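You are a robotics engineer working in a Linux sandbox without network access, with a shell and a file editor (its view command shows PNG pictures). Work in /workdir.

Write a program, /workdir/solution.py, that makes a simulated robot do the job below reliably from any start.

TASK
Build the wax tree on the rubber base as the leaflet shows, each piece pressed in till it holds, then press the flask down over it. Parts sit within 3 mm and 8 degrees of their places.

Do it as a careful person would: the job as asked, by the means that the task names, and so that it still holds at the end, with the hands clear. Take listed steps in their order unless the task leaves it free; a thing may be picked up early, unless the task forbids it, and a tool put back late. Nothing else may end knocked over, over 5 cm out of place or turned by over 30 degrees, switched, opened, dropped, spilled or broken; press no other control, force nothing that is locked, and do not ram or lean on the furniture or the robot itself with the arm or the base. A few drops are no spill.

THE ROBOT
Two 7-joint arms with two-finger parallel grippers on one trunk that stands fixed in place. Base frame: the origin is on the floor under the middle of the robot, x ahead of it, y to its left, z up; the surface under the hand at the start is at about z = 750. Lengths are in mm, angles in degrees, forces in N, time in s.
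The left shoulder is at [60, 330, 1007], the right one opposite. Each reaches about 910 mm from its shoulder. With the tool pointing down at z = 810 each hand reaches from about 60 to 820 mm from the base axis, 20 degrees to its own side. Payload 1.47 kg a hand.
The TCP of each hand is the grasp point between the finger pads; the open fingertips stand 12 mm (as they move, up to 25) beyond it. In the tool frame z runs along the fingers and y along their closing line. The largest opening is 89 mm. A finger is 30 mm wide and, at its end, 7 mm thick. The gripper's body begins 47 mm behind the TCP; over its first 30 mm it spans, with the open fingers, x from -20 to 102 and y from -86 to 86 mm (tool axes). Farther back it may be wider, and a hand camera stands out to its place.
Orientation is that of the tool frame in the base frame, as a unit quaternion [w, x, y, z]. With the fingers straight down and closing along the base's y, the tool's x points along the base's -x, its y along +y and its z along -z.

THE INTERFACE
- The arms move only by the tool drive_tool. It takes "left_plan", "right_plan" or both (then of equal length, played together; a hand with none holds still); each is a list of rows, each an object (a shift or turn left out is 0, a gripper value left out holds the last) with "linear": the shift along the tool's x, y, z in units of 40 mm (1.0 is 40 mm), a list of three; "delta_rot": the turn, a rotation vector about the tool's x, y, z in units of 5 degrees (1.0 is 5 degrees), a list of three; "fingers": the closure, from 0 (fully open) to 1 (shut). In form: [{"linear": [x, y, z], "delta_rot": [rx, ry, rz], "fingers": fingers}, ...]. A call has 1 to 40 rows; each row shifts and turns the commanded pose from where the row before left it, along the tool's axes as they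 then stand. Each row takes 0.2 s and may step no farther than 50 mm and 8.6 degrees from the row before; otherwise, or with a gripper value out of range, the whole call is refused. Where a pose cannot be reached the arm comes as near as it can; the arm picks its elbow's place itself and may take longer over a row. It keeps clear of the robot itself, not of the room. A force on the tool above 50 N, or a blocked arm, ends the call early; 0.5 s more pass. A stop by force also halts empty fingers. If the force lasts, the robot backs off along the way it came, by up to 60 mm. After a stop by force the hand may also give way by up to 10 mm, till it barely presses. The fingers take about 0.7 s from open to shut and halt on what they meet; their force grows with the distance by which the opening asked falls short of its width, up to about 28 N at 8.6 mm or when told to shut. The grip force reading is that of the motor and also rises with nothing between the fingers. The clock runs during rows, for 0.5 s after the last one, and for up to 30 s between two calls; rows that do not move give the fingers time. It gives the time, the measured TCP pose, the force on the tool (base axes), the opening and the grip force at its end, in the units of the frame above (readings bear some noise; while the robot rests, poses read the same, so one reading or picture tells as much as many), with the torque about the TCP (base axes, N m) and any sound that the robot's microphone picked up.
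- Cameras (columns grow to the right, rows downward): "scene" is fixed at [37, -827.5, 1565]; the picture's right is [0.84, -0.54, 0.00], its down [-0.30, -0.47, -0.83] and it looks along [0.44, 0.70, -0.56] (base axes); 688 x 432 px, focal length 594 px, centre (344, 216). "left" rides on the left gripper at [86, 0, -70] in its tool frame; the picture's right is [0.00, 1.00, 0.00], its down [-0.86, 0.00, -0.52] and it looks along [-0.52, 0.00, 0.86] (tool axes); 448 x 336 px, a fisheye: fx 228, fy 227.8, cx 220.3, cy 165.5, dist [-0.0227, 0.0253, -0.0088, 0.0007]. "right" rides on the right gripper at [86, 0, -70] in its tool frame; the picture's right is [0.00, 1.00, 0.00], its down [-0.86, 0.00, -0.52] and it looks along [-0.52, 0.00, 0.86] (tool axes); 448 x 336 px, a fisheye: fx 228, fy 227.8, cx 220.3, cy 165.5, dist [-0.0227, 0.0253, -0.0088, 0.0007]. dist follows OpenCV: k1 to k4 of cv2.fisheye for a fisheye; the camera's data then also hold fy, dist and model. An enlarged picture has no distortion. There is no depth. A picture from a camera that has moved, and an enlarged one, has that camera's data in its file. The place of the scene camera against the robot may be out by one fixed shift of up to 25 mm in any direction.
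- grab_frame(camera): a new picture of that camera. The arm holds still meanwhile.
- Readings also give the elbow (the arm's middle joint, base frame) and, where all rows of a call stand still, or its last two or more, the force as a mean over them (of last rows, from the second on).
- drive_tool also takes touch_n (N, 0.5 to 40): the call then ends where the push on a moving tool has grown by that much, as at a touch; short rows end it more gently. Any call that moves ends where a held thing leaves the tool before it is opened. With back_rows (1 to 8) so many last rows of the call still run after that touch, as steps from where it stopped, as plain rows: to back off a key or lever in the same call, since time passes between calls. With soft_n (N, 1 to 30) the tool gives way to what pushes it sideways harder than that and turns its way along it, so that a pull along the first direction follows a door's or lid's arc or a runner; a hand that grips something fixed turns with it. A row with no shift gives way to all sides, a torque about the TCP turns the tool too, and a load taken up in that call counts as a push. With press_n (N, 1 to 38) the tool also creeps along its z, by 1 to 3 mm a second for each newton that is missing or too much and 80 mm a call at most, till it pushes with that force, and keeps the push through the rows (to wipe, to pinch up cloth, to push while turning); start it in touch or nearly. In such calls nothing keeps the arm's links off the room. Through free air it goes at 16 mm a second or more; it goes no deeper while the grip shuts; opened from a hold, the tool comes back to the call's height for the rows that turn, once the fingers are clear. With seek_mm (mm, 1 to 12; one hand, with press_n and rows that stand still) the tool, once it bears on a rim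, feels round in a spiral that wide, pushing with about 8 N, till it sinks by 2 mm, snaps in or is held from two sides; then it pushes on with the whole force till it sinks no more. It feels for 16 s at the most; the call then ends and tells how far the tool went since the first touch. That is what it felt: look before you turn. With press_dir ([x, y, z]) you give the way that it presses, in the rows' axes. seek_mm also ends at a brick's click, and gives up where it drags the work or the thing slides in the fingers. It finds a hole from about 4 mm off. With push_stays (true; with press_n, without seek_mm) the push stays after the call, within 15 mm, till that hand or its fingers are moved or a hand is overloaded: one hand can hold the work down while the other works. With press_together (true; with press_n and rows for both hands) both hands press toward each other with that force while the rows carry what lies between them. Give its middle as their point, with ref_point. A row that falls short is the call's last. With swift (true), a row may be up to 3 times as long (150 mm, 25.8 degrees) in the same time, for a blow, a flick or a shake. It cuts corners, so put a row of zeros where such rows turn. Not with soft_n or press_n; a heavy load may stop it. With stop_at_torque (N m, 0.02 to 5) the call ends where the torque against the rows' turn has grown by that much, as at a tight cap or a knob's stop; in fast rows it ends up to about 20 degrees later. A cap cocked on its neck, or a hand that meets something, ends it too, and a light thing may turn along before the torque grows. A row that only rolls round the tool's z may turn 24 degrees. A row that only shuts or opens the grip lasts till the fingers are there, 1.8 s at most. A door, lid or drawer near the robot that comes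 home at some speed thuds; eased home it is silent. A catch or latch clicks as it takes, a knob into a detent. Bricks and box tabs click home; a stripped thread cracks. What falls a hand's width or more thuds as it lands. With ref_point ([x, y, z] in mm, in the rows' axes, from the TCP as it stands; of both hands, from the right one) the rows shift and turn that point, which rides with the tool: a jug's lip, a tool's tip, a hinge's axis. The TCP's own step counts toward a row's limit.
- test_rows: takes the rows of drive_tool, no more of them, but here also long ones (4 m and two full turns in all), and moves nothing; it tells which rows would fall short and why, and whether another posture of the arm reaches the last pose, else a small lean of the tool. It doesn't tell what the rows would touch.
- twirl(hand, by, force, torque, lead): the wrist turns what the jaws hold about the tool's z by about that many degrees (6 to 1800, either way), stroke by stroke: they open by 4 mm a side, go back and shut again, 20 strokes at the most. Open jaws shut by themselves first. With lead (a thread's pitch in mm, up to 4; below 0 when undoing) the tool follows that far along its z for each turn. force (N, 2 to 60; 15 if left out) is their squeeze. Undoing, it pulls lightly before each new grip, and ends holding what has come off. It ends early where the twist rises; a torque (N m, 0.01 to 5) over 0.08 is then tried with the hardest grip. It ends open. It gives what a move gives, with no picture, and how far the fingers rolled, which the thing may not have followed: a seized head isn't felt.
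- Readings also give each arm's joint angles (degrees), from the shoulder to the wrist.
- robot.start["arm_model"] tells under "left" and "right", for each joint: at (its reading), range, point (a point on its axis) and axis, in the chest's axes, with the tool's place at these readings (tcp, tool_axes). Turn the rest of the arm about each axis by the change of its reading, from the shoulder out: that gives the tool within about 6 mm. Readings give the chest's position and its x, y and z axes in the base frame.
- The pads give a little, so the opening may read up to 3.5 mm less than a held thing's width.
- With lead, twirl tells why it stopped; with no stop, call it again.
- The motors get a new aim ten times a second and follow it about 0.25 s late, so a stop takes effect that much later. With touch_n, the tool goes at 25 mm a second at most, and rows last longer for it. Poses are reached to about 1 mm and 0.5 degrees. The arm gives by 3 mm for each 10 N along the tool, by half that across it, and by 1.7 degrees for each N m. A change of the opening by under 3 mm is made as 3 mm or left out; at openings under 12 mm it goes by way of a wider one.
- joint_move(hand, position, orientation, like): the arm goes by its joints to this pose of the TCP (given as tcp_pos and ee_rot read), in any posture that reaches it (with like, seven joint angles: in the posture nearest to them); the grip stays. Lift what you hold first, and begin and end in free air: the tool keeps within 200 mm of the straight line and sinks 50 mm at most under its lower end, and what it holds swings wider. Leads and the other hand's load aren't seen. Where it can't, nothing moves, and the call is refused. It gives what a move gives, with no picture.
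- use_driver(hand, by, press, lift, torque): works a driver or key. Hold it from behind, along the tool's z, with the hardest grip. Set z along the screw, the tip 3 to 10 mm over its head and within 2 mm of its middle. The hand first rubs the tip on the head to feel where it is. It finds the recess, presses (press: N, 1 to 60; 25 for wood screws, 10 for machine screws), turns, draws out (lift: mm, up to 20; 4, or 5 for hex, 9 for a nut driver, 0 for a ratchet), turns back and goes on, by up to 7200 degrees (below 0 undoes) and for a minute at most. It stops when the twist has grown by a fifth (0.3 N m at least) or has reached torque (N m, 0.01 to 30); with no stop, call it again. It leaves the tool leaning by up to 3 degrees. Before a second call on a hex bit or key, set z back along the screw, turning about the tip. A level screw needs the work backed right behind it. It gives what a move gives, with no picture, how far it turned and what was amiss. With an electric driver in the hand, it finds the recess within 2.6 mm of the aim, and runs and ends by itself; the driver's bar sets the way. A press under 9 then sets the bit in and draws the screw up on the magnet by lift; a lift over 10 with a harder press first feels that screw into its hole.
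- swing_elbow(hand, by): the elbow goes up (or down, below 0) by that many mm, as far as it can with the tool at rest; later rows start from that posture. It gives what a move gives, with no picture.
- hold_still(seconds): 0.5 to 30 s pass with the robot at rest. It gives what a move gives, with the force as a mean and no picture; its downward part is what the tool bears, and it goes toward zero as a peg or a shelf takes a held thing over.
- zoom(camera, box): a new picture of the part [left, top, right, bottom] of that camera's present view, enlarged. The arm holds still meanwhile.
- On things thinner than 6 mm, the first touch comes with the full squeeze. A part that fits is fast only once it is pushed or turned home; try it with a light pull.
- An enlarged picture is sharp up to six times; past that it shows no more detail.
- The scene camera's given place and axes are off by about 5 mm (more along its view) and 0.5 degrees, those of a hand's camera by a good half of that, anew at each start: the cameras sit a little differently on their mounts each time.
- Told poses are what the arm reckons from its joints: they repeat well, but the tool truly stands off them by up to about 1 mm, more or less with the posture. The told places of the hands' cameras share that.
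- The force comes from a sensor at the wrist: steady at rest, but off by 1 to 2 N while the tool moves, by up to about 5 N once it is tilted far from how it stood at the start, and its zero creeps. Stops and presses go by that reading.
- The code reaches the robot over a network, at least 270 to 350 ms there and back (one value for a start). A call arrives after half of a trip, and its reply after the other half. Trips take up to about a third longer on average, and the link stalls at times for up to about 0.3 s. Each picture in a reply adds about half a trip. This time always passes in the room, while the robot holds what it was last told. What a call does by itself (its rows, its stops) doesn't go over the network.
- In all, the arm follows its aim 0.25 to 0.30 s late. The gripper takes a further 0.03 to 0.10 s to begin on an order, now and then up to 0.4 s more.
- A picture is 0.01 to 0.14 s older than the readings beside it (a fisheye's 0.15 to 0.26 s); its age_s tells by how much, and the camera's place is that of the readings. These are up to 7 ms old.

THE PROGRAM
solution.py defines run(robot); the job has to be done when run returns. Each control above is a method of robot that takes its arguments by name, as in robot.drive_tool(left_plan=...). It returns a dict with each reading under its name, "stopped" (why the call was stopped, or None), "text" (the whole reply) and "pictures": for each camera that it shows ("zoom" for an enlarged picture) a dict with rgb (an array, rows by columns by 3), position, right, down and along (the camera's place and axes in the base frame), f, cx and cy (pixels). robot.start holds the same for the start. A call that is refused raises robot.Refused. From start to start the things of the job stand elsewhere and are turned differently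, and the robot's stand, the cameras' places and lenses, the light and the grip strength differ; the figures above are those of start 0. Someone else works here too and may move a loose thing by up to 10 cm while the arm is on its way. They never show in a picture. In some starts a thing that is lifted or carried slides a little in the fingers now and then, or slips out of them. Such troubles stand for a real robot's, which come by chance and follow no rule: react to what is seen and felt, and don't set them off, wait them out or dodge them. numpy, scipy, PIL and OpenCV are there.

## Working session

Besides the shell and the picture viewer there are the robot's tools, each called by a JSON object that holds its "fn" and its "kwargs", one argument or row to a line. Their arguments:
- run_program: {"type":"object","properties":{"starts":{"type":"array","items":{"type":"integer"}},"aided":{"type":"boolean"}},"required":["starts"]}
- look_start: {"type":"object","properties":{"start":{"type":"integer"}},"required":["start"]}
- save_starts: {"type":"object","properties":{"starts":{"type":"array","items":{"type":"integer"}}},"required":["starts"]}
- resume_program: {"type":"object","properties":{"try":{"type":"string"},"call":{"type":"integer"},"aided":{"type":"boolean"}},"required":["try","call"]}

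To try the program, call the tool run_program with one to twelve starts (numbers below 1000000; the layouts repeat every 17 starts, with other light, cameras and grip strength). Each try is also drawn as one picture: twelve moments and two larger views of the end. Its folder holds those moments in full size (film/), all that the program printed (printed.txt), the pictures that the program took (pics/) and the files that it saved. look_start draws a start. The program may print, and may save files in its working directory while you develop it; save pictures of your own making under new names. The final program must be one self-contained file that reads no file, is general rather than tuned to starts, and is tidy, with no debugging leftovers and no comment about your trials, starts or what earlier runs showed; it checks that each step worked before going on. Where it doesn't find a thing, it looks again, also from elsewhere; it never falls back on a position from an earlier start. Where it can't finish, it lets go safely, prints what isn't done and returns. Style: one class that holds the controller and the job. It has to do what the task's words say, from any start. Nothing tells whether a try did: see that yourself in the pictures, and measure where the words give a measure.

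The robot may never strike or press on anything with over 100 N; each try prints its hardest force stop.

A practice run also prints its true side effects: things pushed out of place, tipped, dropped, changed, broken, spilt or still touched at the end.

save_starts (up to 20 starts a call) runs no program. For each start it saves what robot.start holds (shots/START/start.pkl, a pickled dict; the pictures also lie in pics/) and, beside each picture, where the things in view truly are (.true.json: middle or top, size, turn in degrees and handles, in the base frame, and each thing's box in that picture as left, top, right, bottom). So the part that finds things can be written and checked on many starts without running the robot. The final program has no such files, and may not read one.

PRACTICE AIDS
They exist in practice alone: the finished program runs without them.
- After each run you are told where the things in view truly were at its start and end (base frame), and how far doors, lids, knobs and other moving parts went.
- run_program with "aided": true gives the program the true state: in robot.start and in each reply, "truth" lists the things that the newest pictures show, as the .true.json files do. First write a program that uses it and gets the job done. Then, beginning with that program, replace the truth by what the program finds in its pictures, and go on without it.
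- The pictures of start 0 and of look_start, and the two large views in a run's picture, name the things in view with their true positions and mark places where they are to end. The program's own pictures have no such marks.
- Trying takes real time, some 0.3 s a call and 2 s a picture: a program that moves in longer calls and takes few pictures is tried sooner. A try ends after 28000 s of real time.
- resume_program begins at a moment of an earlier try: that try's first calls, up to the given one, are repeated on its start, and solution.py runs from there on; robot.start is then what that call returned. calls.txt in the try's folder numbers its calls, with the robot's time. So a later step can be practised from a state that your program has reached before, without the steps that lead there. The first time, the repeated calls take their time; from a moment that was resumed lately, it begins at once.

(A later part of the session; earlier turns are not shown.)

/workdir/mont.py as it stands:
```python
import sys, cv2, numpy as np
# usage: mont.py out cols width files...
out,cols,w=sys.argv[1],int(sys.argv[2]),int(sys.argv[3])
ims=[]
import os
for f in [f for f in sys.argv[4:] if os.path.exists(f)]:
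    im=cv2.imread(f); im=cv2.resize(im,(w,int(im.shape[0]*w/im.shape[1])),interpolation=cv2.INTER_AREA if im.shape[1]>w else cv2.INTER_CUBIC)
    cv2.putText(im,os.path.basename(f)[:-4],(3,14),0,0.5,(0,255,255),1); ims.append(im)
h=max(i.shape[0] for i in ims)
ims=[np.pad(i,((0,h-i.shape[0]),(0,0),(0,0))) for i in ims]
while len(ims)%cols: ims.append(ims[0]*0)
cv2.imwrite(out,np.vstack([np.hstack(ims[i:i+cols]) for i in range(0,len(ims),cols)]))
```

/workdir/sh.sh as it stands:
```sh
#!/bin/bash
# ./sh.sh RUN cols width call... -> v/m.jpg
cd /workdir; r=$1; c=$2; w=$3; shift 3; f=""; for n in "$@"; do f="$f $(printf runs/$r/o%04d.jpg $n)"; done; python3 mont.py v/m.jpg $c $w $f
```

```bash
cd /workdir; grep -v "fit \|=== " runs/023_start4/log.txt | cut -c1-260
```

```text
[38 55] survey None missing 0 wall 488 front 728 (61s)
[43 84] locate  base [628.2  34.  762. ] tilt 0 s1.00 m1.00 (7s)
[48 92] locate  stem [429.8 141.5 756.3] tilt 90 s0.91 m0.99 (3s)
[48 92] route  stem seat 1 grasps left room 3.5 1.3 ease 13 z[ 0.6  0.6 -0.5] take[ 23   6   0 148  76  20  60] put[ 78  62 -44  87 -29  51 117] (1s)
[57 110]    touch row 4 
[57 110]   lower True l [425.9 152.  779.4] o19.2 F[-0.1  0.   0.7] (0s)
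[58 112]  pick True l [425.8 152.  779.4] o12.7 F[ 0.1 -0.1  0.1] (8s)
[60 114]  lift True l [425.5 152.3 803.4] o12.7 F[ 0.2 -0.1 -0.1] (2s)
[72 131]    bias 205.27653271197434
[74 137]    touch row 19
[74 137]   lower True l [610.6  16.4 795.5] o12.7 F[ 0.6 -0.3 -0.2] tip[-1.5 -1.3 15.3] (3s)
[75 137]   sits True l [610.6  16.8 795.6] o12.7 F[ 0.6 -0.3 -0.2] tip[ 1.2  0.6 16.1] (0s)
[75 137]  insert True l [610.6  16.8 795.6] o12.7 F[ 0.6 -0.3 -0.2] (13s)
[78 141] move True l [591.1  -2.  809.1] o16.9 F[-0.2  0.  -0.3] (25s)
[78 141] locate  stem [627.1  34.2 778.6] tilt 0 s0.00 m0.71 (0s)
[78 141] route  stem home 1 grasps left room 5.1 5.5 ease 25 z[-0. -0. -1.] take[  27   43    0   81    0   55 -106] put[  27   43    0   81    0   54 -106] (2s)
[88 162]  pick True l [627.6  33.7 806. ] o12.7 F[0.7 0.4 0. ] (7s)
[89 163]  twist True l [627.5  33.7 805.9] o12.7 F[ 0.4  0.5 -0.1] (1s)
[90 166]    heard: snap 16 [('heard', 'snap')]
[90 166]   push True l [628.5  33.5 804.4] o12.7 F[-6.5  3.9 15.7] tip[ 1.4 -0.8  7.9] (1s)
[90 166]  press True l [628.5  33.5 804.4] o12.7 F[-6.5  3.9 15.7] (1s)
[93 170] move True l [627.7  34.2 823.4] o16.9 F[ 0.1  0.  -0.3] (10s)
[98 180] locate  red tier [418.1 214.7 778.2] tilt 0 s0.72 m0.99 (4s)
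[98 180] route  red tier home 2 grasps left room 5.0 6.0 ease 12 z[-0. -0. -1.] take[ 17   0   0 148   0  31  15] put[ 27  40   0  80   0  59 -18] (2s)
[107 196]  pick True l [418.7 214.2 802.2] o12.7 F[-0.1  0.2  0.1] (5s)
[109 198]  lift True l [418.4 214.6 826.7] o12.7 F[-0.1  0.1 -0.5] (2s)
[121 214]    bias 381.20290865916013
[123 218]    touch row 8 
[123 218]   lower True l [630.1  32.2 849.2] o12.7 F[-0.4  0.1  0.3] tip[ 2.1  0.3 46.8] (2s)
[124 222]    !! stopped drive_tool stopped in row 10 (left hand): it sank and bears again, or is held from two sides; the commanded pose is now the measured one
[124 222]    SEEK 
[124 222]   push False l [628.8  32.3 841.5] o12.7 F[-1.1  0.4  1.6] tip[ 1.   0.3 39.1] (2s)
[125 222]   sits True l [628.9  32.4 841.3] o12.7 F[-1.1  0.4  1.6] tip[ 0.4 -0.9 39.8] (0s)
[125 222]  insert True l [628.9  32.4 841.3] o12.7 F[-1.1  0.4  1.6] (14s)
[126 226]   push False l [630.1  31.4 840.9] o12.7 F[-6.3  3.6 16.5] tip[ 1.7 -2.1 39.4] (2s)
[127 228]    heard: snap 24 [('heard', 'snap')]
[127 228]   push True l [631.8  30.1 839.5] o12.7 F[-7.8  3.4 24.6] tip[ 3.7 -3.7 38. ] (2s)
[127 228]  press True l [631.8  30.1 839.5] o12.7 F[-7.8  3.4 24.6] (3s)
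[130 233] move True l [629.5  31.9 850.6] o16.9 F[-0.1  0.   0. ] (27s)
[135 241] locate  band [488.6 -69.7 771.9] tilt 0 s0.92 m1.00 (3s)
[135 241] route  band home 3 grasps left room 3.7 1.3 ease 25 z[ 0. -0. -1.] take[ 43  33   0  99   0  47 127] put[ 26  46   0  70   0  63 -62] (1s)
[144 259]  pick True l [488.  -71.5 800.6] o6.0 F[ 0.   0.  -0.1] (6s)
[146 262]  lift True l [487.8 -71.3 825.3] o6.0 F[ 0.   0.1 -0.2] (2s)
[156 277]    bias 57.8181616955283
[158 283]    touch row 17
[158 283]   lower True l [657.   34.7 840.9] o6.0 F[-0.7 -0.1  1.1] tip[28.4  0.8 46.3] (3s)
[159 283]   sits True l [657.   35.1 840.8] o6.0 F[-0.7 -0.1  1.1] tip[27.4  0.3 47. ] (0s)
[159 283]  insert True l [657.   35.1 840.8] o6.0 F[-0.7 -0.1  1.1] (15s)
[160 286]    heard: snap 16 [('heard', 'snap')]
[160 286]   push True l [659.   34.4 837.7] o6.0 F[-3.5  1.6 16. ] tip[29.5 -0.7 43.9] (2s)
[160 286]  press True l [659.   34.4 837.7] o6.0 F[-3.5  1.6 16. ] (2s)
[163 291] move True l [656.5  34.7 855.4] o12.7 F[ 0.   0.  -0.1] (28s)
[168 299] locate  band [567.7 -76.8 771.9] tilt 0 s0.94 m1.00 (4s)
[168 299] route  band home 4 grasps left room 3.7 5.1 ease 25 z[-0.  0. -1.] take[ 38  46   0  76   0  57 -56] put[ 24  39   0  82   0  58 118] (2s)
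[177 318]  pick True l [567.8 -80.9 801.4] o6.0 F[-0.2 -0.4  0.7] (6s)
[179 320]  lift True l [568.5 -80.2 826.5] o6.0 F[-0.3  0.1  0. ] (2s)
[191 339]    bias 380.47526690868074
[193 344]    touch row 14
[193 344]   lower True l [638.9  62.4 841.7] o6.0 F[-0.2  0.   0.7] tip[11.1 25.4 47.2] (2s)
[194 344]   sits True l [638.6  62.8 841.5] o6.0 F[-0.2  0.   0.7] tip[ 9.1 28.  47.9] (0s)
[194 344]  insert True l [638.6  62.8 841.5] o6.0 F[-0.2  0.   0.7] (15s)
[195 347]    heard: snap 16 [('heard', 'snap')]
[195 347]   push True l [641.2  62.6 838.8] o6.0 F[-2.5  3.4 15.2] tip[12.  27.6 45.2] (2s)
[195 347]  press True l [641.2  62.6 838.8] o6.0 F[-2.5  3.4 15.2] (2s)
[198 351] move True l [638.2  62.1 856.2] o12.7 F[ 0.   0.1 -0.2] (27s)
[205 364] locate  band [648.6 -83.6 771.9] tilt 0 s0.93 m1.00 (5s)
[205 364] route  band home 5 grasps left room 3.7 2.7 ease 13 z[ 0.   0.3 -1. ] take[ 30  56   0  61  15  56 -72] put[ 35  56  -2  52 -10  79 124] (1s)
[217 386]  pick True l [648.6 -78.4 800.3] o6.0 F[0.9 0.  0.1] (6s)
[219 388]  lift True l [648.7 -78.9 824.4] o6.0 F[-0.1  0.2 -0.1] (2s)
[229 406]    bias 125.06638283745959
[231 410]    touch row 10
[231 410]   lower True l [636.9  -0.6 847.2] o6.0 F[-0.4  0.6  1. ] tip[  7.2 -25.5  51.7] (2s)
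[232 419]    !! stopped drive_tool stopped in row 10 (left hand): it sank and bears again, or is held from two sides; the commanded pose is now the measured one
[232 419]    SEEK 
[232 419]    heard: snap 8 [('heard', 'snap')]
[232 419]   push True l [639.1   6.1 839.6] o6.0 F[-0.5  0.1  1.6] tip[  9.5 -18.7  44.1] (7s)
[233 419]   sits !! False l [638.8   6.3 839.6] o6.0 F[-0.5  0.1  1.6] tip[  8.3 -22.3  44.6] (0s)
[236 422]  insert !! False l [638.9   6.6 851.5] o6.0 F[-0.1  0.3 -1.7] (27s)
[268 479]  search_tree !! False  (52s)
[268 479] move !! False l [609.5 136.  964.7] o6.0 F[ 0.  -0.2 -1.3] (88s)
[273 488]   !! stopped drive_tool stopped in row 5 (left hand): the force on the tool passed its limit at 55 N (the readings are from after the stop); the commanded pose is now the measured one
[273 488]   heard: pop  [('heard', 'pop')]
[274 490]    touch row 5 
[274 490]    heard: snap  [('heard', 'snap')]
[274 490]   lower True l [506.8 330.9 825.9] o5.7 F[ 0.3 -1.3  2.3] tip[-113.   298.7   31.6] (2s)
[276 493]  set_down True l [506.9 333.2 855. ] o12.7 F[0.  0.  0.1] (12s)
[276 493] recover None l [506.9 333.2 855. ] o12.7 F[0.  0.  0.1] (12s)
[281 501] locate  band [505.  329.5 766.9] tilt 2 s0.55 m0.56 (4s)
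[281 501] route  band home 5 grasps left room 3.7 5.0 ease 22 z[ 0. -0. -1.] take[ 43  17 -42 131  17  39  57] put[ 29  46   0  70   0  63 120] (1s)
[286 511]  pick !! False l [506.6 325.6 840.3] o12.5 F[0.  0.  0.2] (4s)
[286 511] move !! False l [506.6 325.6 840.3] o12.5 F[0.  0.  0.2] (4s)
[286 511] recover None l [506.6 325.6 840.3] o12.5 F[0.  0.  0.2] (0s)
[291 520] locate  band [474.5 311.2 766.9] tilt 5 s0.69 m0.73 (3s)
[291 520] route  band home 5 grasps left room 3.7 5.0 ease 17 z[ 0. -0. -1.] take[ 46  14 -43 134  11  39  56] put[ 29  46   0  70   0  63 -59] (1s)
[296 530]  pick !! False l [491.6 309.9 857.3] o18.7 F[ 1.2 -0.8 30.2] (3s)
[296 530] move !! False l [491.6 309.9 857.3] o18.7 F[ 1.2 -0.8 30.2] (3s)
[296 530] recover None l [491.6 309.9 857.3] o18.7 F[ 1.2 -0.8 30.2] (0s)
[296 530] !! ERROR snags
[296 530] END
```

```bash
cd /workdir && grep -v "fit \|=== \|lift True\|pick True\|touch row\|SEEK\|twist True\|press True\|insert True" runs/023_start5/log.txt | cut -c1-200 | sed -n '1,200p' | awk -F'[][ ]' '$2>=70'
```

```text
[70 132]  insert !! False l [671.8 162.  813.2] o8.0 F[0.1 1.7 1. ] (10s)
[80 149]  search_tree True  (11s)
[88 166]  insert !! False l [668.6 166.4 813.8] o8.0 F[0.5 1.9 1.2] (5s)
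[96 180]  search_tree True  (8s)
[106 199]  insert !! False l [672.3 161.4 813.3] o8.0 F[0.4 2.3 1.1] (6s)
[116 214]  search_tree True  (9s)
[119 222] move !! False l [ 330.   370.1 1025.1] o8.0 F[-0.3  0.3 -0.2] (68s)
[124 231]   lower True l [510.5 259.8 782.8] o8.0 F[-0.4  0.2  0.7] tip[-206.5   86.6   11.9] (1s)
[126 234]  set_down True l [526.6 260.8 807.3] o16.7 F[-0.8  0.2 -0.1] (6s)
[126 234] recover None l [526.6 260.8 807.3] o16.7 F[-0.8  0.2 -0.1] (6s)
[131 242] locate  stem [488.9 258.5 756.3] tilt 90 s0.88 m0.97 (3s)
[131 242] route  stem seat 1 grasps left room 3.5 1.3 ease 15 z[ 0.6 -0.6 -0.5] take[  7  32   0 104   3  71   5] put[  41   42  -41  117  129   59 -136] (0s)
[140 258]   lower True l [501.  258.8 779.5] o19.4 F[-0.5  0.1  0.1] (0s)
[154 278]    bias 205.27653271197434
[156 284]   lower True l [672.  160.8 794.6] o12.9 F[0.4 2.8 1. ] tip[-0.1 -0.5 13.4] (2s)
[157 284]   sits True l [671.9 160.7 794.5] o12.9 F[0.4 2.8 1. ] tip[ 1.8  0.9 14. ] (0s)
[160 288] move True l [652.5 141.1 807.8] o16.7 F[ 0.2  2.6 -0.1] (20s)
[160 288] locate  stem [687.8 178.2 778.7] tilt 0 s0.00 m0.62 (0s)
[160 288] route  stem home 1 grasps left room 5.1 5.5 ease 25 z[-0. -0. -1.] take[  13   44    0   79    0   56 -119] put[  13   44    0   79    0   55 -119] (1s)
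[172 312]    heard: snap 16 [('heard', 'snap')]
[172 312]   push True l [689.9 178.9 805.2] o13.3 F[-7.   1.8 15.5] tip[ 1.4 -0.2  8.1] (1s)
[175 316] move True l [688.7 179.3 823.6] o16.7 F[ 0.1  0.2 -0.2] (10s)
[180 326] locate  red tier [751.9 389.2 783.2] tilt 16 s0.87 m0.98 (3s)
[180 326] route  red tier home 2 grasps left room 4.9 6.0 ease 20 z[ 0.2 -0.1 -1. ] take[-4 58  0 54  0 67 -7] put[ 11  32   0  98   9  34 -28] (1s)
[203 360]    bias 381.20290865916013
[205 363]   lower True l [686.5 182.6 843.7] o12.9 F[0.  0.2 0.2] tip[ 1.9  0.6 47.8] (1s)
[206 368]    !! stopped drive_tool stopped in row 10 (left hand): it sank and bears again, or is held from two sides; the commanded pose is now the measured one
[206 368]   push False l [685.  182.8 835.7] o12.9 F[0.  0.2 0.7] tip[ 0.6  0.9 39.8] (2s)
[207 368]   sits True l [684.9 182.8 835.4] o12.9 F[0.  0.2 0.7] tip[ 0.8 -0.3 40.6] (0s)
[208 372]   push False l [686.5 182.1 835.4] o12.9 F[-5.3  1.2 15.3] tip[ 2.8 -1.2 40.7] (1s)
[209 374]    heard: snap 24 [('heard', 'snap')]
[209 374]   push True l [687.9 181.6 834.1] o12.9 F[-8.8  1.9 23.6] tip[ 4.4 -1.9 39.4] (1s)
[212 379] move True l [678.4 187.4 843.5] o16.3 F[0.4 0.2 0.3] (23s)
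[217 386] locate  band [646.   23.8 771.9] tilt 0 s0.93 m1.00 (3s)
[217 386] route  band home 3 grasps left room 3.7 1.3 ease 25 z[-0.  0. -1.] take[ 27  48   0  74   0  57 -61] put[ 12  48   0  66   0  65 -75] (2s)
[240 423]    bias 57.8181616955283
[242 429]   lower False l [719.  182.3 836.8] o4.9 F[ 0.2  0.6 -0.2] tip[28.6  2.2 42.4] (3s)
[243 429]   sits !! False l [719.  182.  836.8] o4.9 F[ 0.2  0.6 -0.2] tip[28.4  2.7 42.5] (0s)
[250 440]   lower False l [717.9 180.3 835.8] o4.9 F[ 0.4  0.6 -0.1] tip[27.2  0.6 41.4] (2s)
[251 440]   sits True l [717.7 180.5 835.8] o4.9 F[ 0.4  0.6 -0.1] tip[27.1  0.7 41.5] (0s)
[252 444]   push False l [719.6 179.6 825.3] o4.9 F[-3.9  2.  15.5] tip[29.3 -0.3 31. ] (2s)
[253 447]   push False l [721.4 179.  824.8] o4.9 F[-4.9  1.6 24.6] tip[31.2 -1.1 30.5] (2s)
[254 450]   push False l [723.4 178.2 824.6] o4.9 F[-4.1  1.8 33.1] tip[33.4 -2.1 30.3] (2s)
[254 450]  press !! False l [723.4 178.2 824.6] o4.9 F[-4.1  1.8 33.1] (6s)
[257 454] move !! False l [718.6 178.7 826.6] o12.9 F[ 2.7 -0.2  2.7] (40s)
[257 454] recover None l [718.6 178.7 826.6] o12.9 F[ 2.7 -0.2  2.7] (0s)
[262 462] locate  band [565.2  22.7 771.9] tilt 0 s0.93 m1.00 (4s)
[262 462] route  band home 3 grasps left room 3.7 1.3 ease 25 z[ 0. -0. -1.] take[ 31  34   0  97   0  48 -58] put[ 12  49   0  65   0  65 -77] (2s)
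[285 501]    bias 380.47526690868074
[287 505]   lower True l [719.5 181.9 846.1] o6.1 F[-0.5  0.1  1.1] tip[28.4  0.3 50.9] (2s)
[288 509]    !! stopped drive_tool stopped in row 10 (left hand): it sank and bears again, or is held from two sides; the commanded pose is now the measured one
[288 509]    heard: snap 8 [('heard', 'snap')]
[288 509]   push True l [720.  181.5 840.2] o6.1 F[-1.9  0.1  1.8] tip[29.  -0.2 45. ] (3s)
[289 509]   sits True l [720.  181.5 840.4] o6.1 F[-1.9  0.1  1.8] tip[27.4  0.1 46.2] (0s)
[292 513] move True l [719.6 179.4 869.7] o12.9 F[ 0.1  0.2 -0.6] (31s)
[297 521] locate  band [485.2  22.7 771.9] tilt 0 s0.93 m1.00 (3s)
[297 521] route  band home 4 grasps left room 3.7 5.4 ease 25 z[ 0.  0. -1.] take[ 35  23   0 116   0  40 -54] put[ 10  43   0  75   0  60 -78] (2s)
[320 559]    bias 125.06638283745959
[322 562]   lower True l [701.7 208.2 845.9] o6.1 F[0.8 0.5 0.4] tip[ 8.5 28.2 52.6] (2s)
[323 581]   push False l [705.1 205.4 831.7] o6.1 F[ 0.7 -1.2  7.5] tip[12.5 25.  38.4] (17s)
[333 594]   lower True l [706.3 203.1 839.8] o6.1 F[ 0.3 -0.7  1. ] tip[ 8.9 25.8 48. ] (3s)
[334 594]   sits !! False l [705.9 203.  839.6] o6.1 F[ 0.3 -0.7  1. ] tip[ 8.7 22.3 48.2] (0s)
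[341 603]   lower True l [706.7 200.8 846.6] o6.1 F[ 0.4 -0.8  1. ] tip[ 9.9 26.  54.3] (1s)
[342 621]   push False l [702.2 201.1 845.7] o6.1 F[1.5 1.5 7.5] tip[ 5.8 25.6 53.4] (16s)
[343 621]   sits !! False l [702.  200.9 845.5] o6.1 F[1.5 1.5 7.5] tip[ 7.5 23.9 53.8] (0s)
[345 623]  insert !! False l [700.5 201.  846.4] o6.1 F[1.5 0.9 3.5] (71s)
[353 635]  search_tree True  (11s)
[366 658]   lower True l [703.9 202.6 846.7] o6.1 F[ 0.6 -0.4  1.7] tip[ 9.4 25.7 54.9] (2s)
[367 671]    !! stopped drive_tool stopped in row 10 (left hand): it sank and bears again, or is held from two sides; the commanded pose is now the measured one
[367 671]   push False l [697.9 196.9 838.5] o6.1 F[ 0.5 -0.8  1.5] tip[ 4.1 19.7 46.7] (11s)
[368 671]   sits !! False l [697.4 196.5 838.4] o6.1 F[ 0.5 -0.8  1.5] tip[ 8.3 22.  46.1] (0s)
[375 680]   lower True l [699.9 200.1 846.8] o6.1 F[ 0.9 -0.7  0.3] tip[ 9.7 25.6 54.4] (1s)
[376 692]    !! stopped drive_tool stopped in row 10 (left hand): it sank and bears again, or is held from two sides; the commanded pose is now the measured one
[376 692]   push False l [694.9 195.2 839.6] o6.1 F[ 0.3 -0.1  2.7] tip[ 5.4 20.1 47.2] (12s)
[377 692]   sits !! False l [694.5 195.  839.7] o6.1 F[ 0.3 -0.1  2.7] tip[ 8.4 22.5 47. ] (0s)
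[384 701]   lower True l [697.7 197.9 846.6] o6.1 F[ 0.5 -0.4  0.7] tip[10.4 26.4 54. ] (1s)
[385 718]   push False l [700.6 196.1 845.1] o6.1 F[ 0.1 -1.7  6.8] tip[13.8 24.7 52.5] (14s)
[388 720]  insert !! False l [698.7 196.4 845.9] o6.1 F[ 0.8 -1.9  2.4] (66s)
[396 734]  search_tree True  (13s)
[409 757]   lower True l [699.3 195.6 845.9] o6.1 F[ 1.  -0.5  0.4] tip[ 9.8 25.7 54. ] (1s)
[410 775]   push False l [701.1 193.4 845.2] o6.1 F[3.4 2.2 7. ] tip[12.5 24.1 53.3] (16s)
[411 775]   sits !! False l [700.5 193.5 845. ] o6.1 F[3.4 2.2 7. ] tip[ 9.9 25.7 52.8] (0s)
[420 786]   lower True l [700.6 193.5 845.9] o6.1 F[ 0.4 -0.5  0.4] tip[ 9.1 26.6 53.2] (1s)
[421 803]   push False l [700.2 191.5 845.4] o6.1 F[3.5 2.7 5.8] tip[ 9.9 25.1 52.7] (18s)
[422 803]   sits !! False l [699.6 191.5 845.4] o6.1 F[3.5 2.7 5.8] tip[ 7.4 25.1 52.8] (0s)
[431 814]   lower True l [704.2 190.5 845.8] o6.1 F[ 0.1 -0.3  0.2] tip[10.1 26.5 53.1] (2s)
[432 826]    !! stopped drive_tool stopped in row 10 (left hand): it sank and bears again, or is held from two sides; the commanded pose is now the measured one
[432 826]   push False l [705.3 189.7 832.3] o6.1 F[-0.6 -0.5  0.9] tip[11.7 26.5 39.6] (10s)
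[433 826]   sits !! False l [705.  190.1 832.3] o6.1 F[-0.6 -0.5  0.9] tip[13.1 28.7 39.2] (0s)
[435 828]  insert !! False l [705.1 190.2 849.6] o6.1 F[ 0.9  0.  -1.1] (79s)
[443 841]  search_tree True  (10s)
[446 848] move !! False l [ 330.   369.6 1025.2] o6.1 F[ 0.6  0.1 -1.5] (271s)
[451 858]   lower True l [498.6 262.  794.1] o6.1 F[ 0.7 -0.2 -0.8] tip[-203.   -16.8    1.1] (1s)
[453 862]  set_down True l [502.5 265.7 823.4] o12.9 F[ 0.1  0.  -1.1] (8s)
[453 862] recover None l [502.5 265.7 823.4] o12.9 F[ 0.1  0.  -1.1] (8s)
[453 862] !! ERROR snags
[453 862] END
```

```bash
cd /workdir && awk -F'[][ ]' '$2>=44 && $2<=90' runs/023_start5/log.txt | cut -c1-200; ./sh.sh 023_start5 4 450 53 55 60 63 66 69 84 87
```

```text
[48 92] locate  stem [571.  157.3 756.3] tilt 90 s0.91 m0.99 (3s)
[48 92] route  stem seat 1 grasps left room 3.5 1.2 ease 20 z[ 0.7  0.4 -0.5] take[  24   28  -20  129  -71  -22 -125] put[ 67  51 -51 109 -68  15 132] (2s)
[53 104]   fit sight_thing | m1.00 n112 -1.9 -0.6 1.8 -0.8 0.1 -0.2
[55 106]   fit sight_thing | m0.97 n100 -0.2 0.1 0.3 -0.5 -0.9 0.0
[57 110]    touch row 5 
[57 110]   lower True l [561.7 161.9 779.9] o19.8 F[ 0.3 -0.1  1.5] (1s)
[58 112]  pick True l [561.6 161.9 779.9] o12.9 F[ 0.6 -0.1  0.4] (7s)
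[60 114]   fit examine | m0.78 n125 -0.0 -0.1 -0.7 0.4 0.0 0.3
[60 114]  lift True l [561.8 161.3 804.8] o12.9 F[0.3 0.  0.2] (2s)
[61 117]   !! REFUSED joint_move it found no way there; nothing moved
[61 117]   !! REFUSED joint_move it found no way there; nothing moved
[62 119]   !! REFUSED joint_move it found no way there; nothing moved
[64 122]   !! REFUSED joint_move it found no way there; nothing moved
[67 127]   fit tree_stays | m0.88 n33 -1.1 -1.4 0.0 0.0 -0.0 0.1
[69 130]   fit sight_up | m1.00 n128 -0.1 -0.1 -0.1 -0.0 0.0 0.2 | m0.91 n53 0.2 0.0 0.1 -0.1 -1.0 -0.2
[70 132]   touch row 5 
[70 132]  insert !! False l [671.8 162.  813.2] o8.0 F[0.1 1.7 1. ] (10s)
[80 149]  search_tree True  (11s)
[85 161]   fit tree_stays | m0.88 n16 0.5 -0.0 -0.0 0.0 0.0 0.0
[87 164]   fit sight_up | m1.00 n123 0.7 -0.1 0.1 0.0 -0.0 0.2 | m0.27 n26 -0.0 0.0 -0.0 0.0 0.2 0.1
[88 166]   touch row 5 
[88 166]  insert !! False l [668.6 166.4 813.8] o8.0 F[0.5 1.9 1.2] (5s)
```

View /workdir/v/m.jpg

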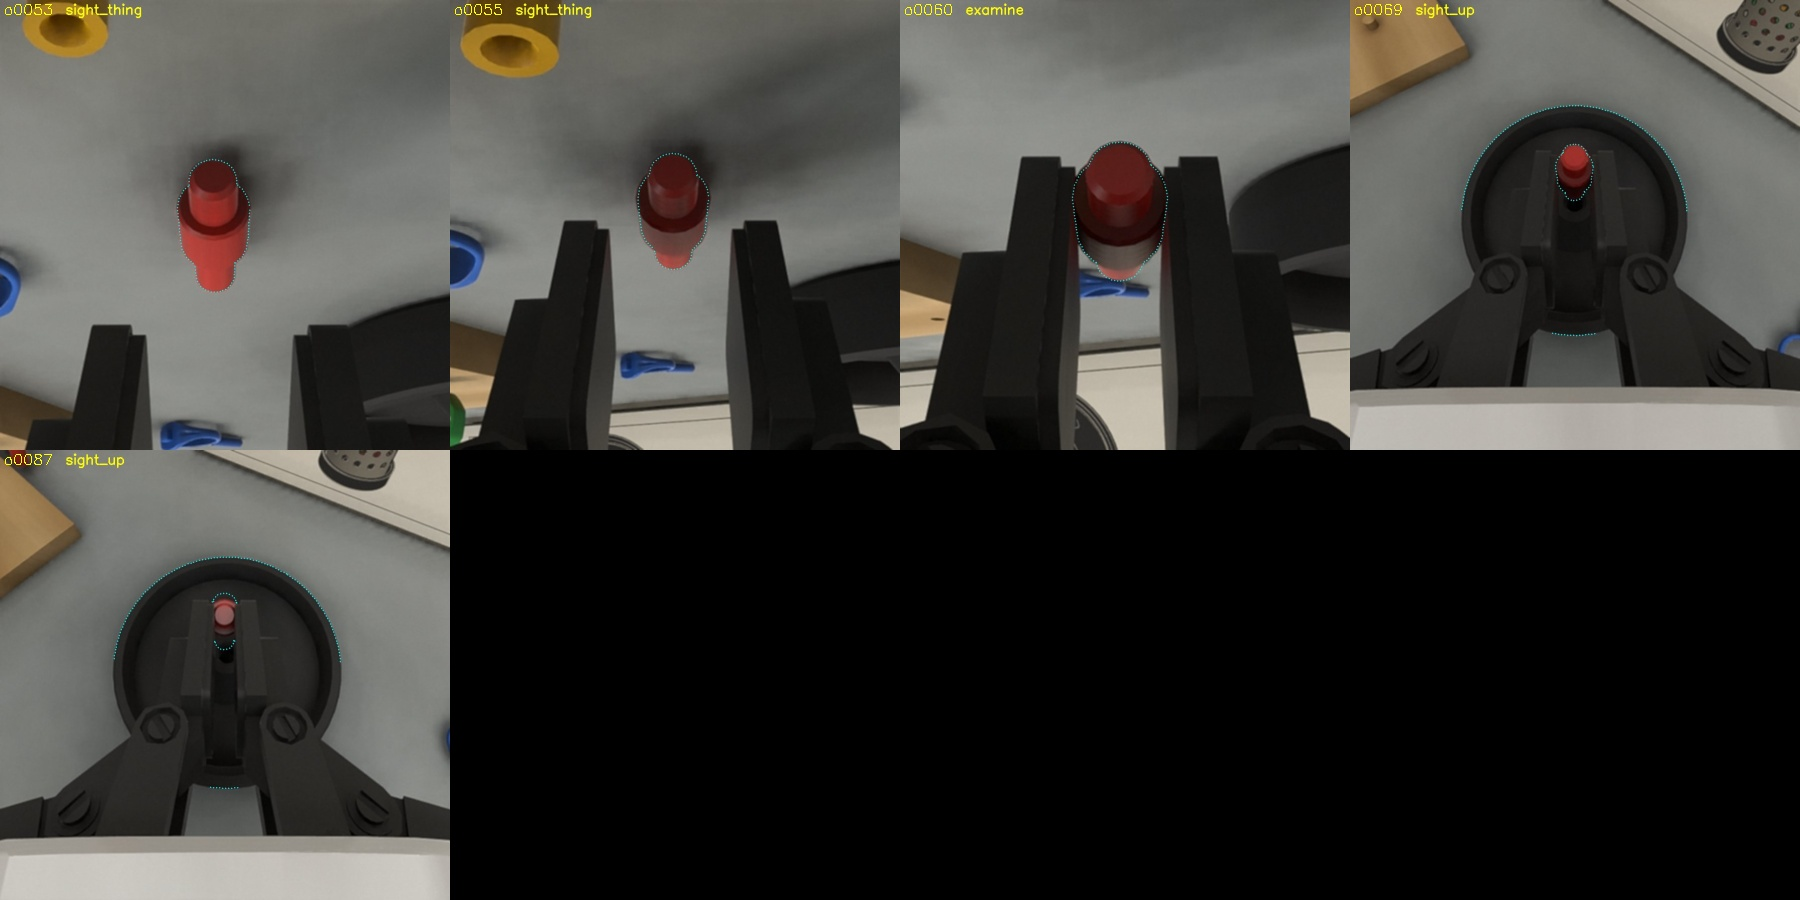

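```bash
cd /workdir && sed -n '58,75p' runs/023_start5/calls.txt | cut -c1-330
```

```text
58 111.5 s drive_tool
59 113.7 s drive_tool
60 114.0 s zoom
61 116.7 s drive_tool
62 119.2 s joint_move
63 120.9 s joint_move
64 122.4 s joint_move
65 124.9 s joint_move
66 126.8 s joint_move
67 127.2 s zoom
68 129.7 s drive_tool
69 130.0 s zoom
70 132.2 s drive_tool
71 134.5 s drive_tool
72 136.3 s joint_move
73 138.1 s joint_move
74 140.6 s joint_move
75 142.1 s drive_tool
```

```bash
cd /workdir && awk -F'[][ ]' '$2>=217 && $2<=252' runs/023_start5/log.txt | cut -c1-200; ls runs/023_start5/o02[2-5]*; ./sh.sh 023_start5 4 450 224 228 233 235 237 239 243 249
```

```text
[217 386] locate  band [646.   23.8 771.9] tilt 0 s0.93 m1.00 (3s)
[217 386] route  band home 3 grasps left room 3.7 1.3 ease 25 z[-0.  0. -1.] take[ 27  48   0  74   0  57 -61] put[ 12  48   0  66   0  65 -75] (2s)
[222 396]   fit sight_thing | m0.88 n176 -0.8 0.3 -1.6 -2.3 1.0 1.9
[224 399]   fit sight_thing | m0.90 n227 -0.6 -0.1 0.5 0.3 0.5 0.5
[226 402]  pick True l [646.3  24.5 800.1] o6.1 F[ 0.3  0.1 -0.7] (5s)
[228 405]   fit examine | m0.67 n293 -0.4 -0.1 -1.5 -0.0 -3.3 -0.2
[228 405]  lift True l [645.7  24.5 825. ] o6.1 F[ 0.1  0.2 -0.4] (2s)
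[231 412]   fit tree_stays | m0.80 n419 0.4 -0.9 0.1 0.0 0.0 -2.0
[233 415]   fit sight_up | m0.67 n411 -0.5 0.5 0.2 0.0 -0.0 1.1 | m0.00 n34 0.0 0.0 0.0 0.0 0.0 0.0
[235 418]   fit sight_up | m0.69 n499 0.0 -0.0 0.2 -0.0 -0.0 0.3 | m0.00 n60 0.0 0.0 0.0 0.0 0.0 0.0
[237 420]   fit sight_up | m0.70 n481 -0.1 0.2 0.2 -0.0 -0.0 0.4 | m0.00 n60 0.0 0.0 0.0 0.0 0.0 0.0
[239 421]   fit sight_up | m0.69 n473 0.1 -0.1 0.2 -0.0 -0.0 0.2 | m0.00 n60 0.0 0.0 0.0 0.0 0.0 0.0
[240 423]    bias 57.8181616955283
[242 429]   lower False l [719.  182.3 836.8] o4.9 F[ 0.2  0.6 -0.2] tip[28.6  2.2 42.4] (3s)
[243 429]   fit sight_up | m0.63 n389 0.2 -0.3 0.2 -0.0 -0.0 -0.8 | m0.00 n60 0.0 0.0 0.0 0.0 0.0 0.0
[243 429]   sits !! False l [719.  182.  836.8] o4.9 F[ 0.2  0.6 -0.2] tip[28.4  2.7 42.5] (0s)
[245 431]   fit examine | m0.00 n101 0.0 0.0 0.0 0.0 0.0 0.0
[246 431]   fit sight_up | m0.67 n469 -0.3 0.2 0.1 -0.0 -0.0 0.3 | m0.00 n60 0.0 0.0 0.0 0.0 0.0 0.0
[248 434]   fit sight_up | m0.68 n483 0.1 -0.0 0.2 -0.0 -0.0 0.1 | m0.00 n60 0.0 0.0 0.0 0.0 0.0 0.0
[250 440]   lower False l [717.9 180.3 835.8] o4.9 F[ 0.4  0.6 -0.1] tip[27.2  0.6 41.4] (2s)
[251 440]   fit sight_up | m0.64 n391 -0.1 0.1 0.2 -0.0 -0.0 -0.1 | m0.00 n60 0.0 0.0 0.0 0.0 0.0 0.0
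[251 440]   sits True l [717.7 180.5 835.8] o4.9 F[ 0.4  0.6 -0.1] tip[27.1  0.7 41.5] (0s)
[251 440]  insert True l [717.7 180.5 835.8] o4.9 F[ 0.4  0.6 -0.1] (24s)
[252 444]   push False l [719.6 179.6 825.3] o4.9 F[-3.9  2.  15.5] tip[29.3 -0.3 31. ] (2s)
runs/023_start5/o0222.jpg
runs/023_start5/o0224.jpg
runs/023_start5/o0228.jpg
runs/023_start5/o0231.jpg
runs/023_start5/o0233.jpg
runs/023_start5/o0235.jpg
runs/023_start5/o0237.jpg
runs/023_start5/o0239.jpg
runs/023_start5/o0243.jpg
runs/023_start5/o0245.jpg
runs/023_start5/o0246.jpg
runs/023_start5/o0248.jpg
runs/023_start5/o0251.jpg
runs/023_start5/o0257.jpg
```

View /workdir/v/m.jpg

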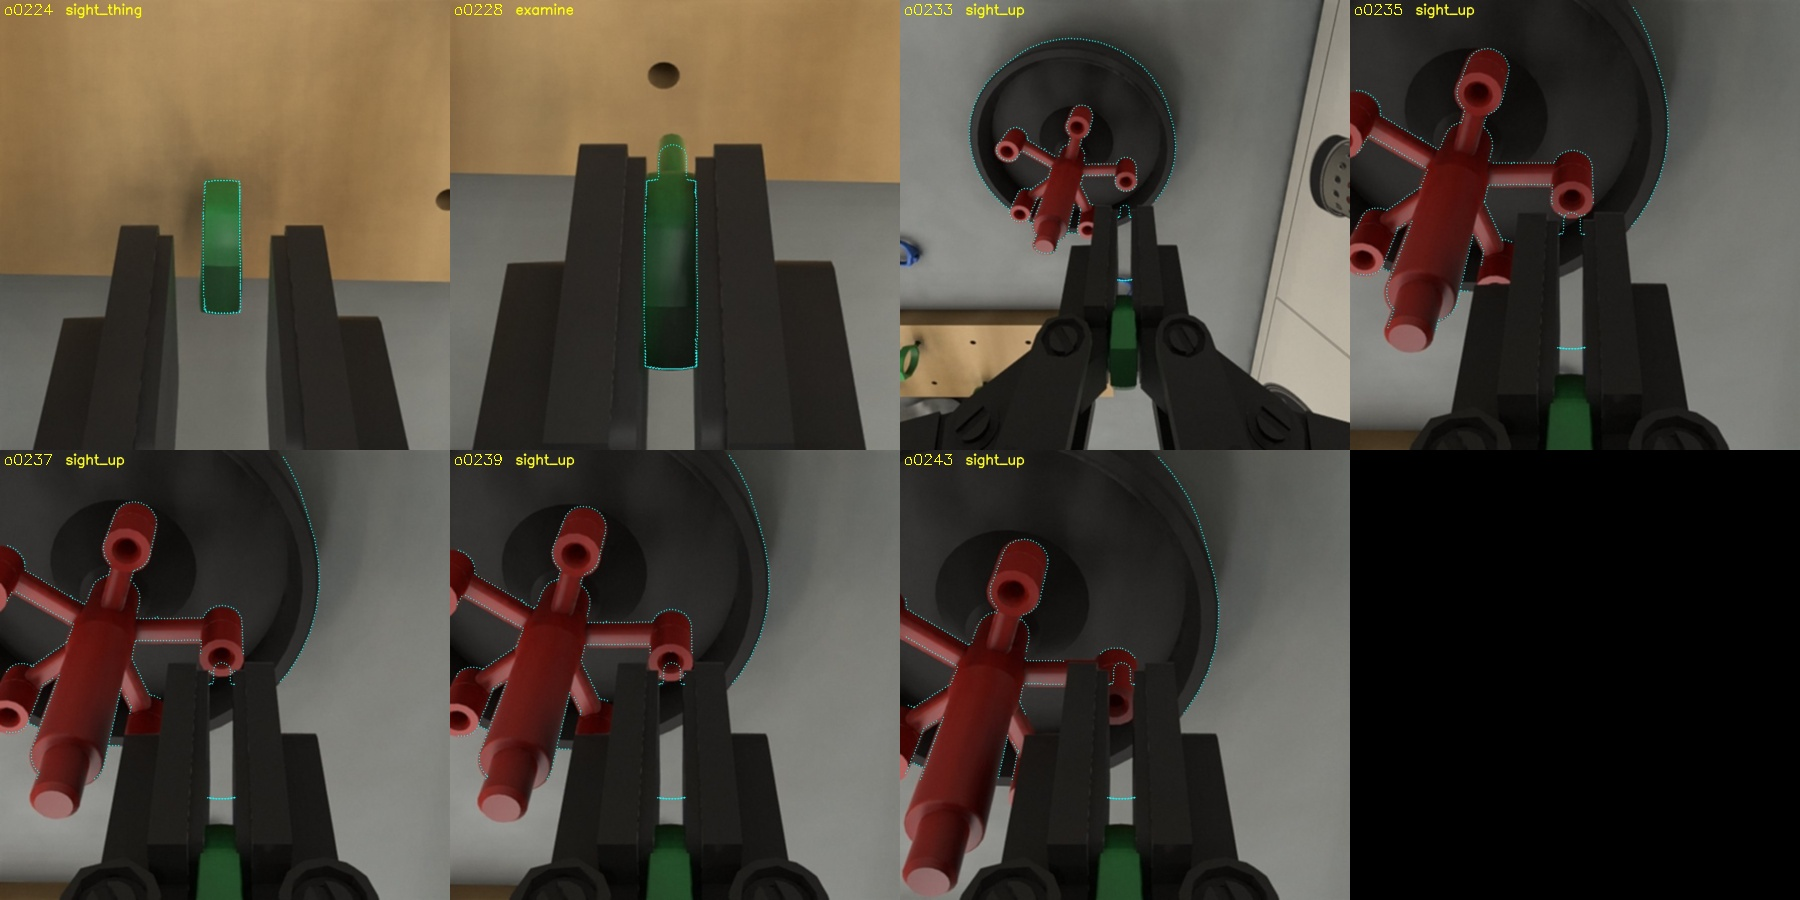

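```bash
cd /workdir && awk -F'[][ ]' '$2>=297 && $2<=343' runs/023_start5/log.txt | grep fit | cut -c1-200; ./sh.sh 023_start5 4 450 231 308 311 313 317 319 324 334
```

```text
[302 533]   fit sight_thing | m0.87 n167 -0.0 0.3 -3.1 -5.2 0.9 2.0
[304 535]   fit sight_thing | m0.93 n233 0.2 -0.2 0.1 -0.4 -0.2 -2.3
[308 541]   fit examine | m0.87 n278 0.6 -0.1 -1.0 0.1 -2.8 -0.2
[311 546]   fit tree_stays | m0.84 n421 1.4 0.9 0.2 -0.0 0.0 -1.4
[313 550]   fit sight_up | m0.78 n490 -0.9 -0.5 0.1 -0.0 0.0 1.4 | m0.43 n126 -0.0 -0.0 -0.0 -0.0 -0.0 -0.0
[315 553]   fit sight_up | m0.62 n674 0.2 0.1 0.1 -0.1 0.0 0.0 | m0.51 n190 -1.1 -0.0 -1.3 -0.0 0.2 -0.0
[317 555]   fit sight_up | m0.63 n668 -0.4 -0.1 0.1 -0.1 0.0 -0.2 | m0.58 n195 -0.1 -0.0 -0.1 0.0 -0.3 -0.0
[319 557]   fit sight_up | m0.64 n670 0.1 0.0 0.2 -0.1 0.0 0.0 | m0.55 n195 -0.0 0.0 -0.0 -0.0 -0.3 -0.0
[324 581]   fit sight_up | m0.21 n759 -1.4 -0.4 -0.0 0.0 0.0 -4.0 | m0.67 n183 -0.1 0.0 0.0 -0.0 -0.5 -0.0
[326 584]   fit examine | m0.84 n310 1.7 0.1 -0.7 -0.2 -7.3 -0.8
[327 584]   fit sight_up | m0.61 n656 -0.5 -3.8 -0.3 0.0 -0.0 -6.1 | m0.70 n193 0.1 0.0 0.1 -0.0 -0.7 -0.0
[329 586]   fit sight_up | m0.63 n648 0.2 -0.4 0.1 -0.0 0.0 -1.5 | m0.79 n191 -0.0 -0.0 -0.0 -0.0 0.1 0.0
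[331 588]   fit sight_up | m0.64 n637 -0.2 -0.1 0.1 -0.0 0.0 -0.1 | m0.82 n192 0.0 -0.0 -0.0 -0.0 0.1 0.0
[334 594]   fit sight_up | m0.58 n666 0.1 0.9 -0.0 -0.1 -0.0 0.3 | m0.84 n215 -0.4 -0.0 -0.1 -0.2 6.7 0.1
[336 596]   fit examine | m0.91 n271 -0.3 0.0 0.1 -0.2 0.5 -0.2
[337 596]   fit sight_up | m0.67 n655 0.3 -0.3 0.1 -0.0 0.0 -0.6 | m0.91 n207 0.0 0.0 0.1 -0.0 0.2 -0.0
[339 599]   fit sight_up | m0.60 n667 0.1 0.1 0.1 -0.1 0.0 -0.1 | m0.90 n211 -0.0 0.0 -0.0 -0.0 0.1 -0.0
[343 621]   fit sight_up | m0.55 n676 0.2 0.3 -0.1 -0.1 -0.0 4.8 | m0.79 n189 0.4 0.0 -0.3 -0.1 -0.0 -0.0
```

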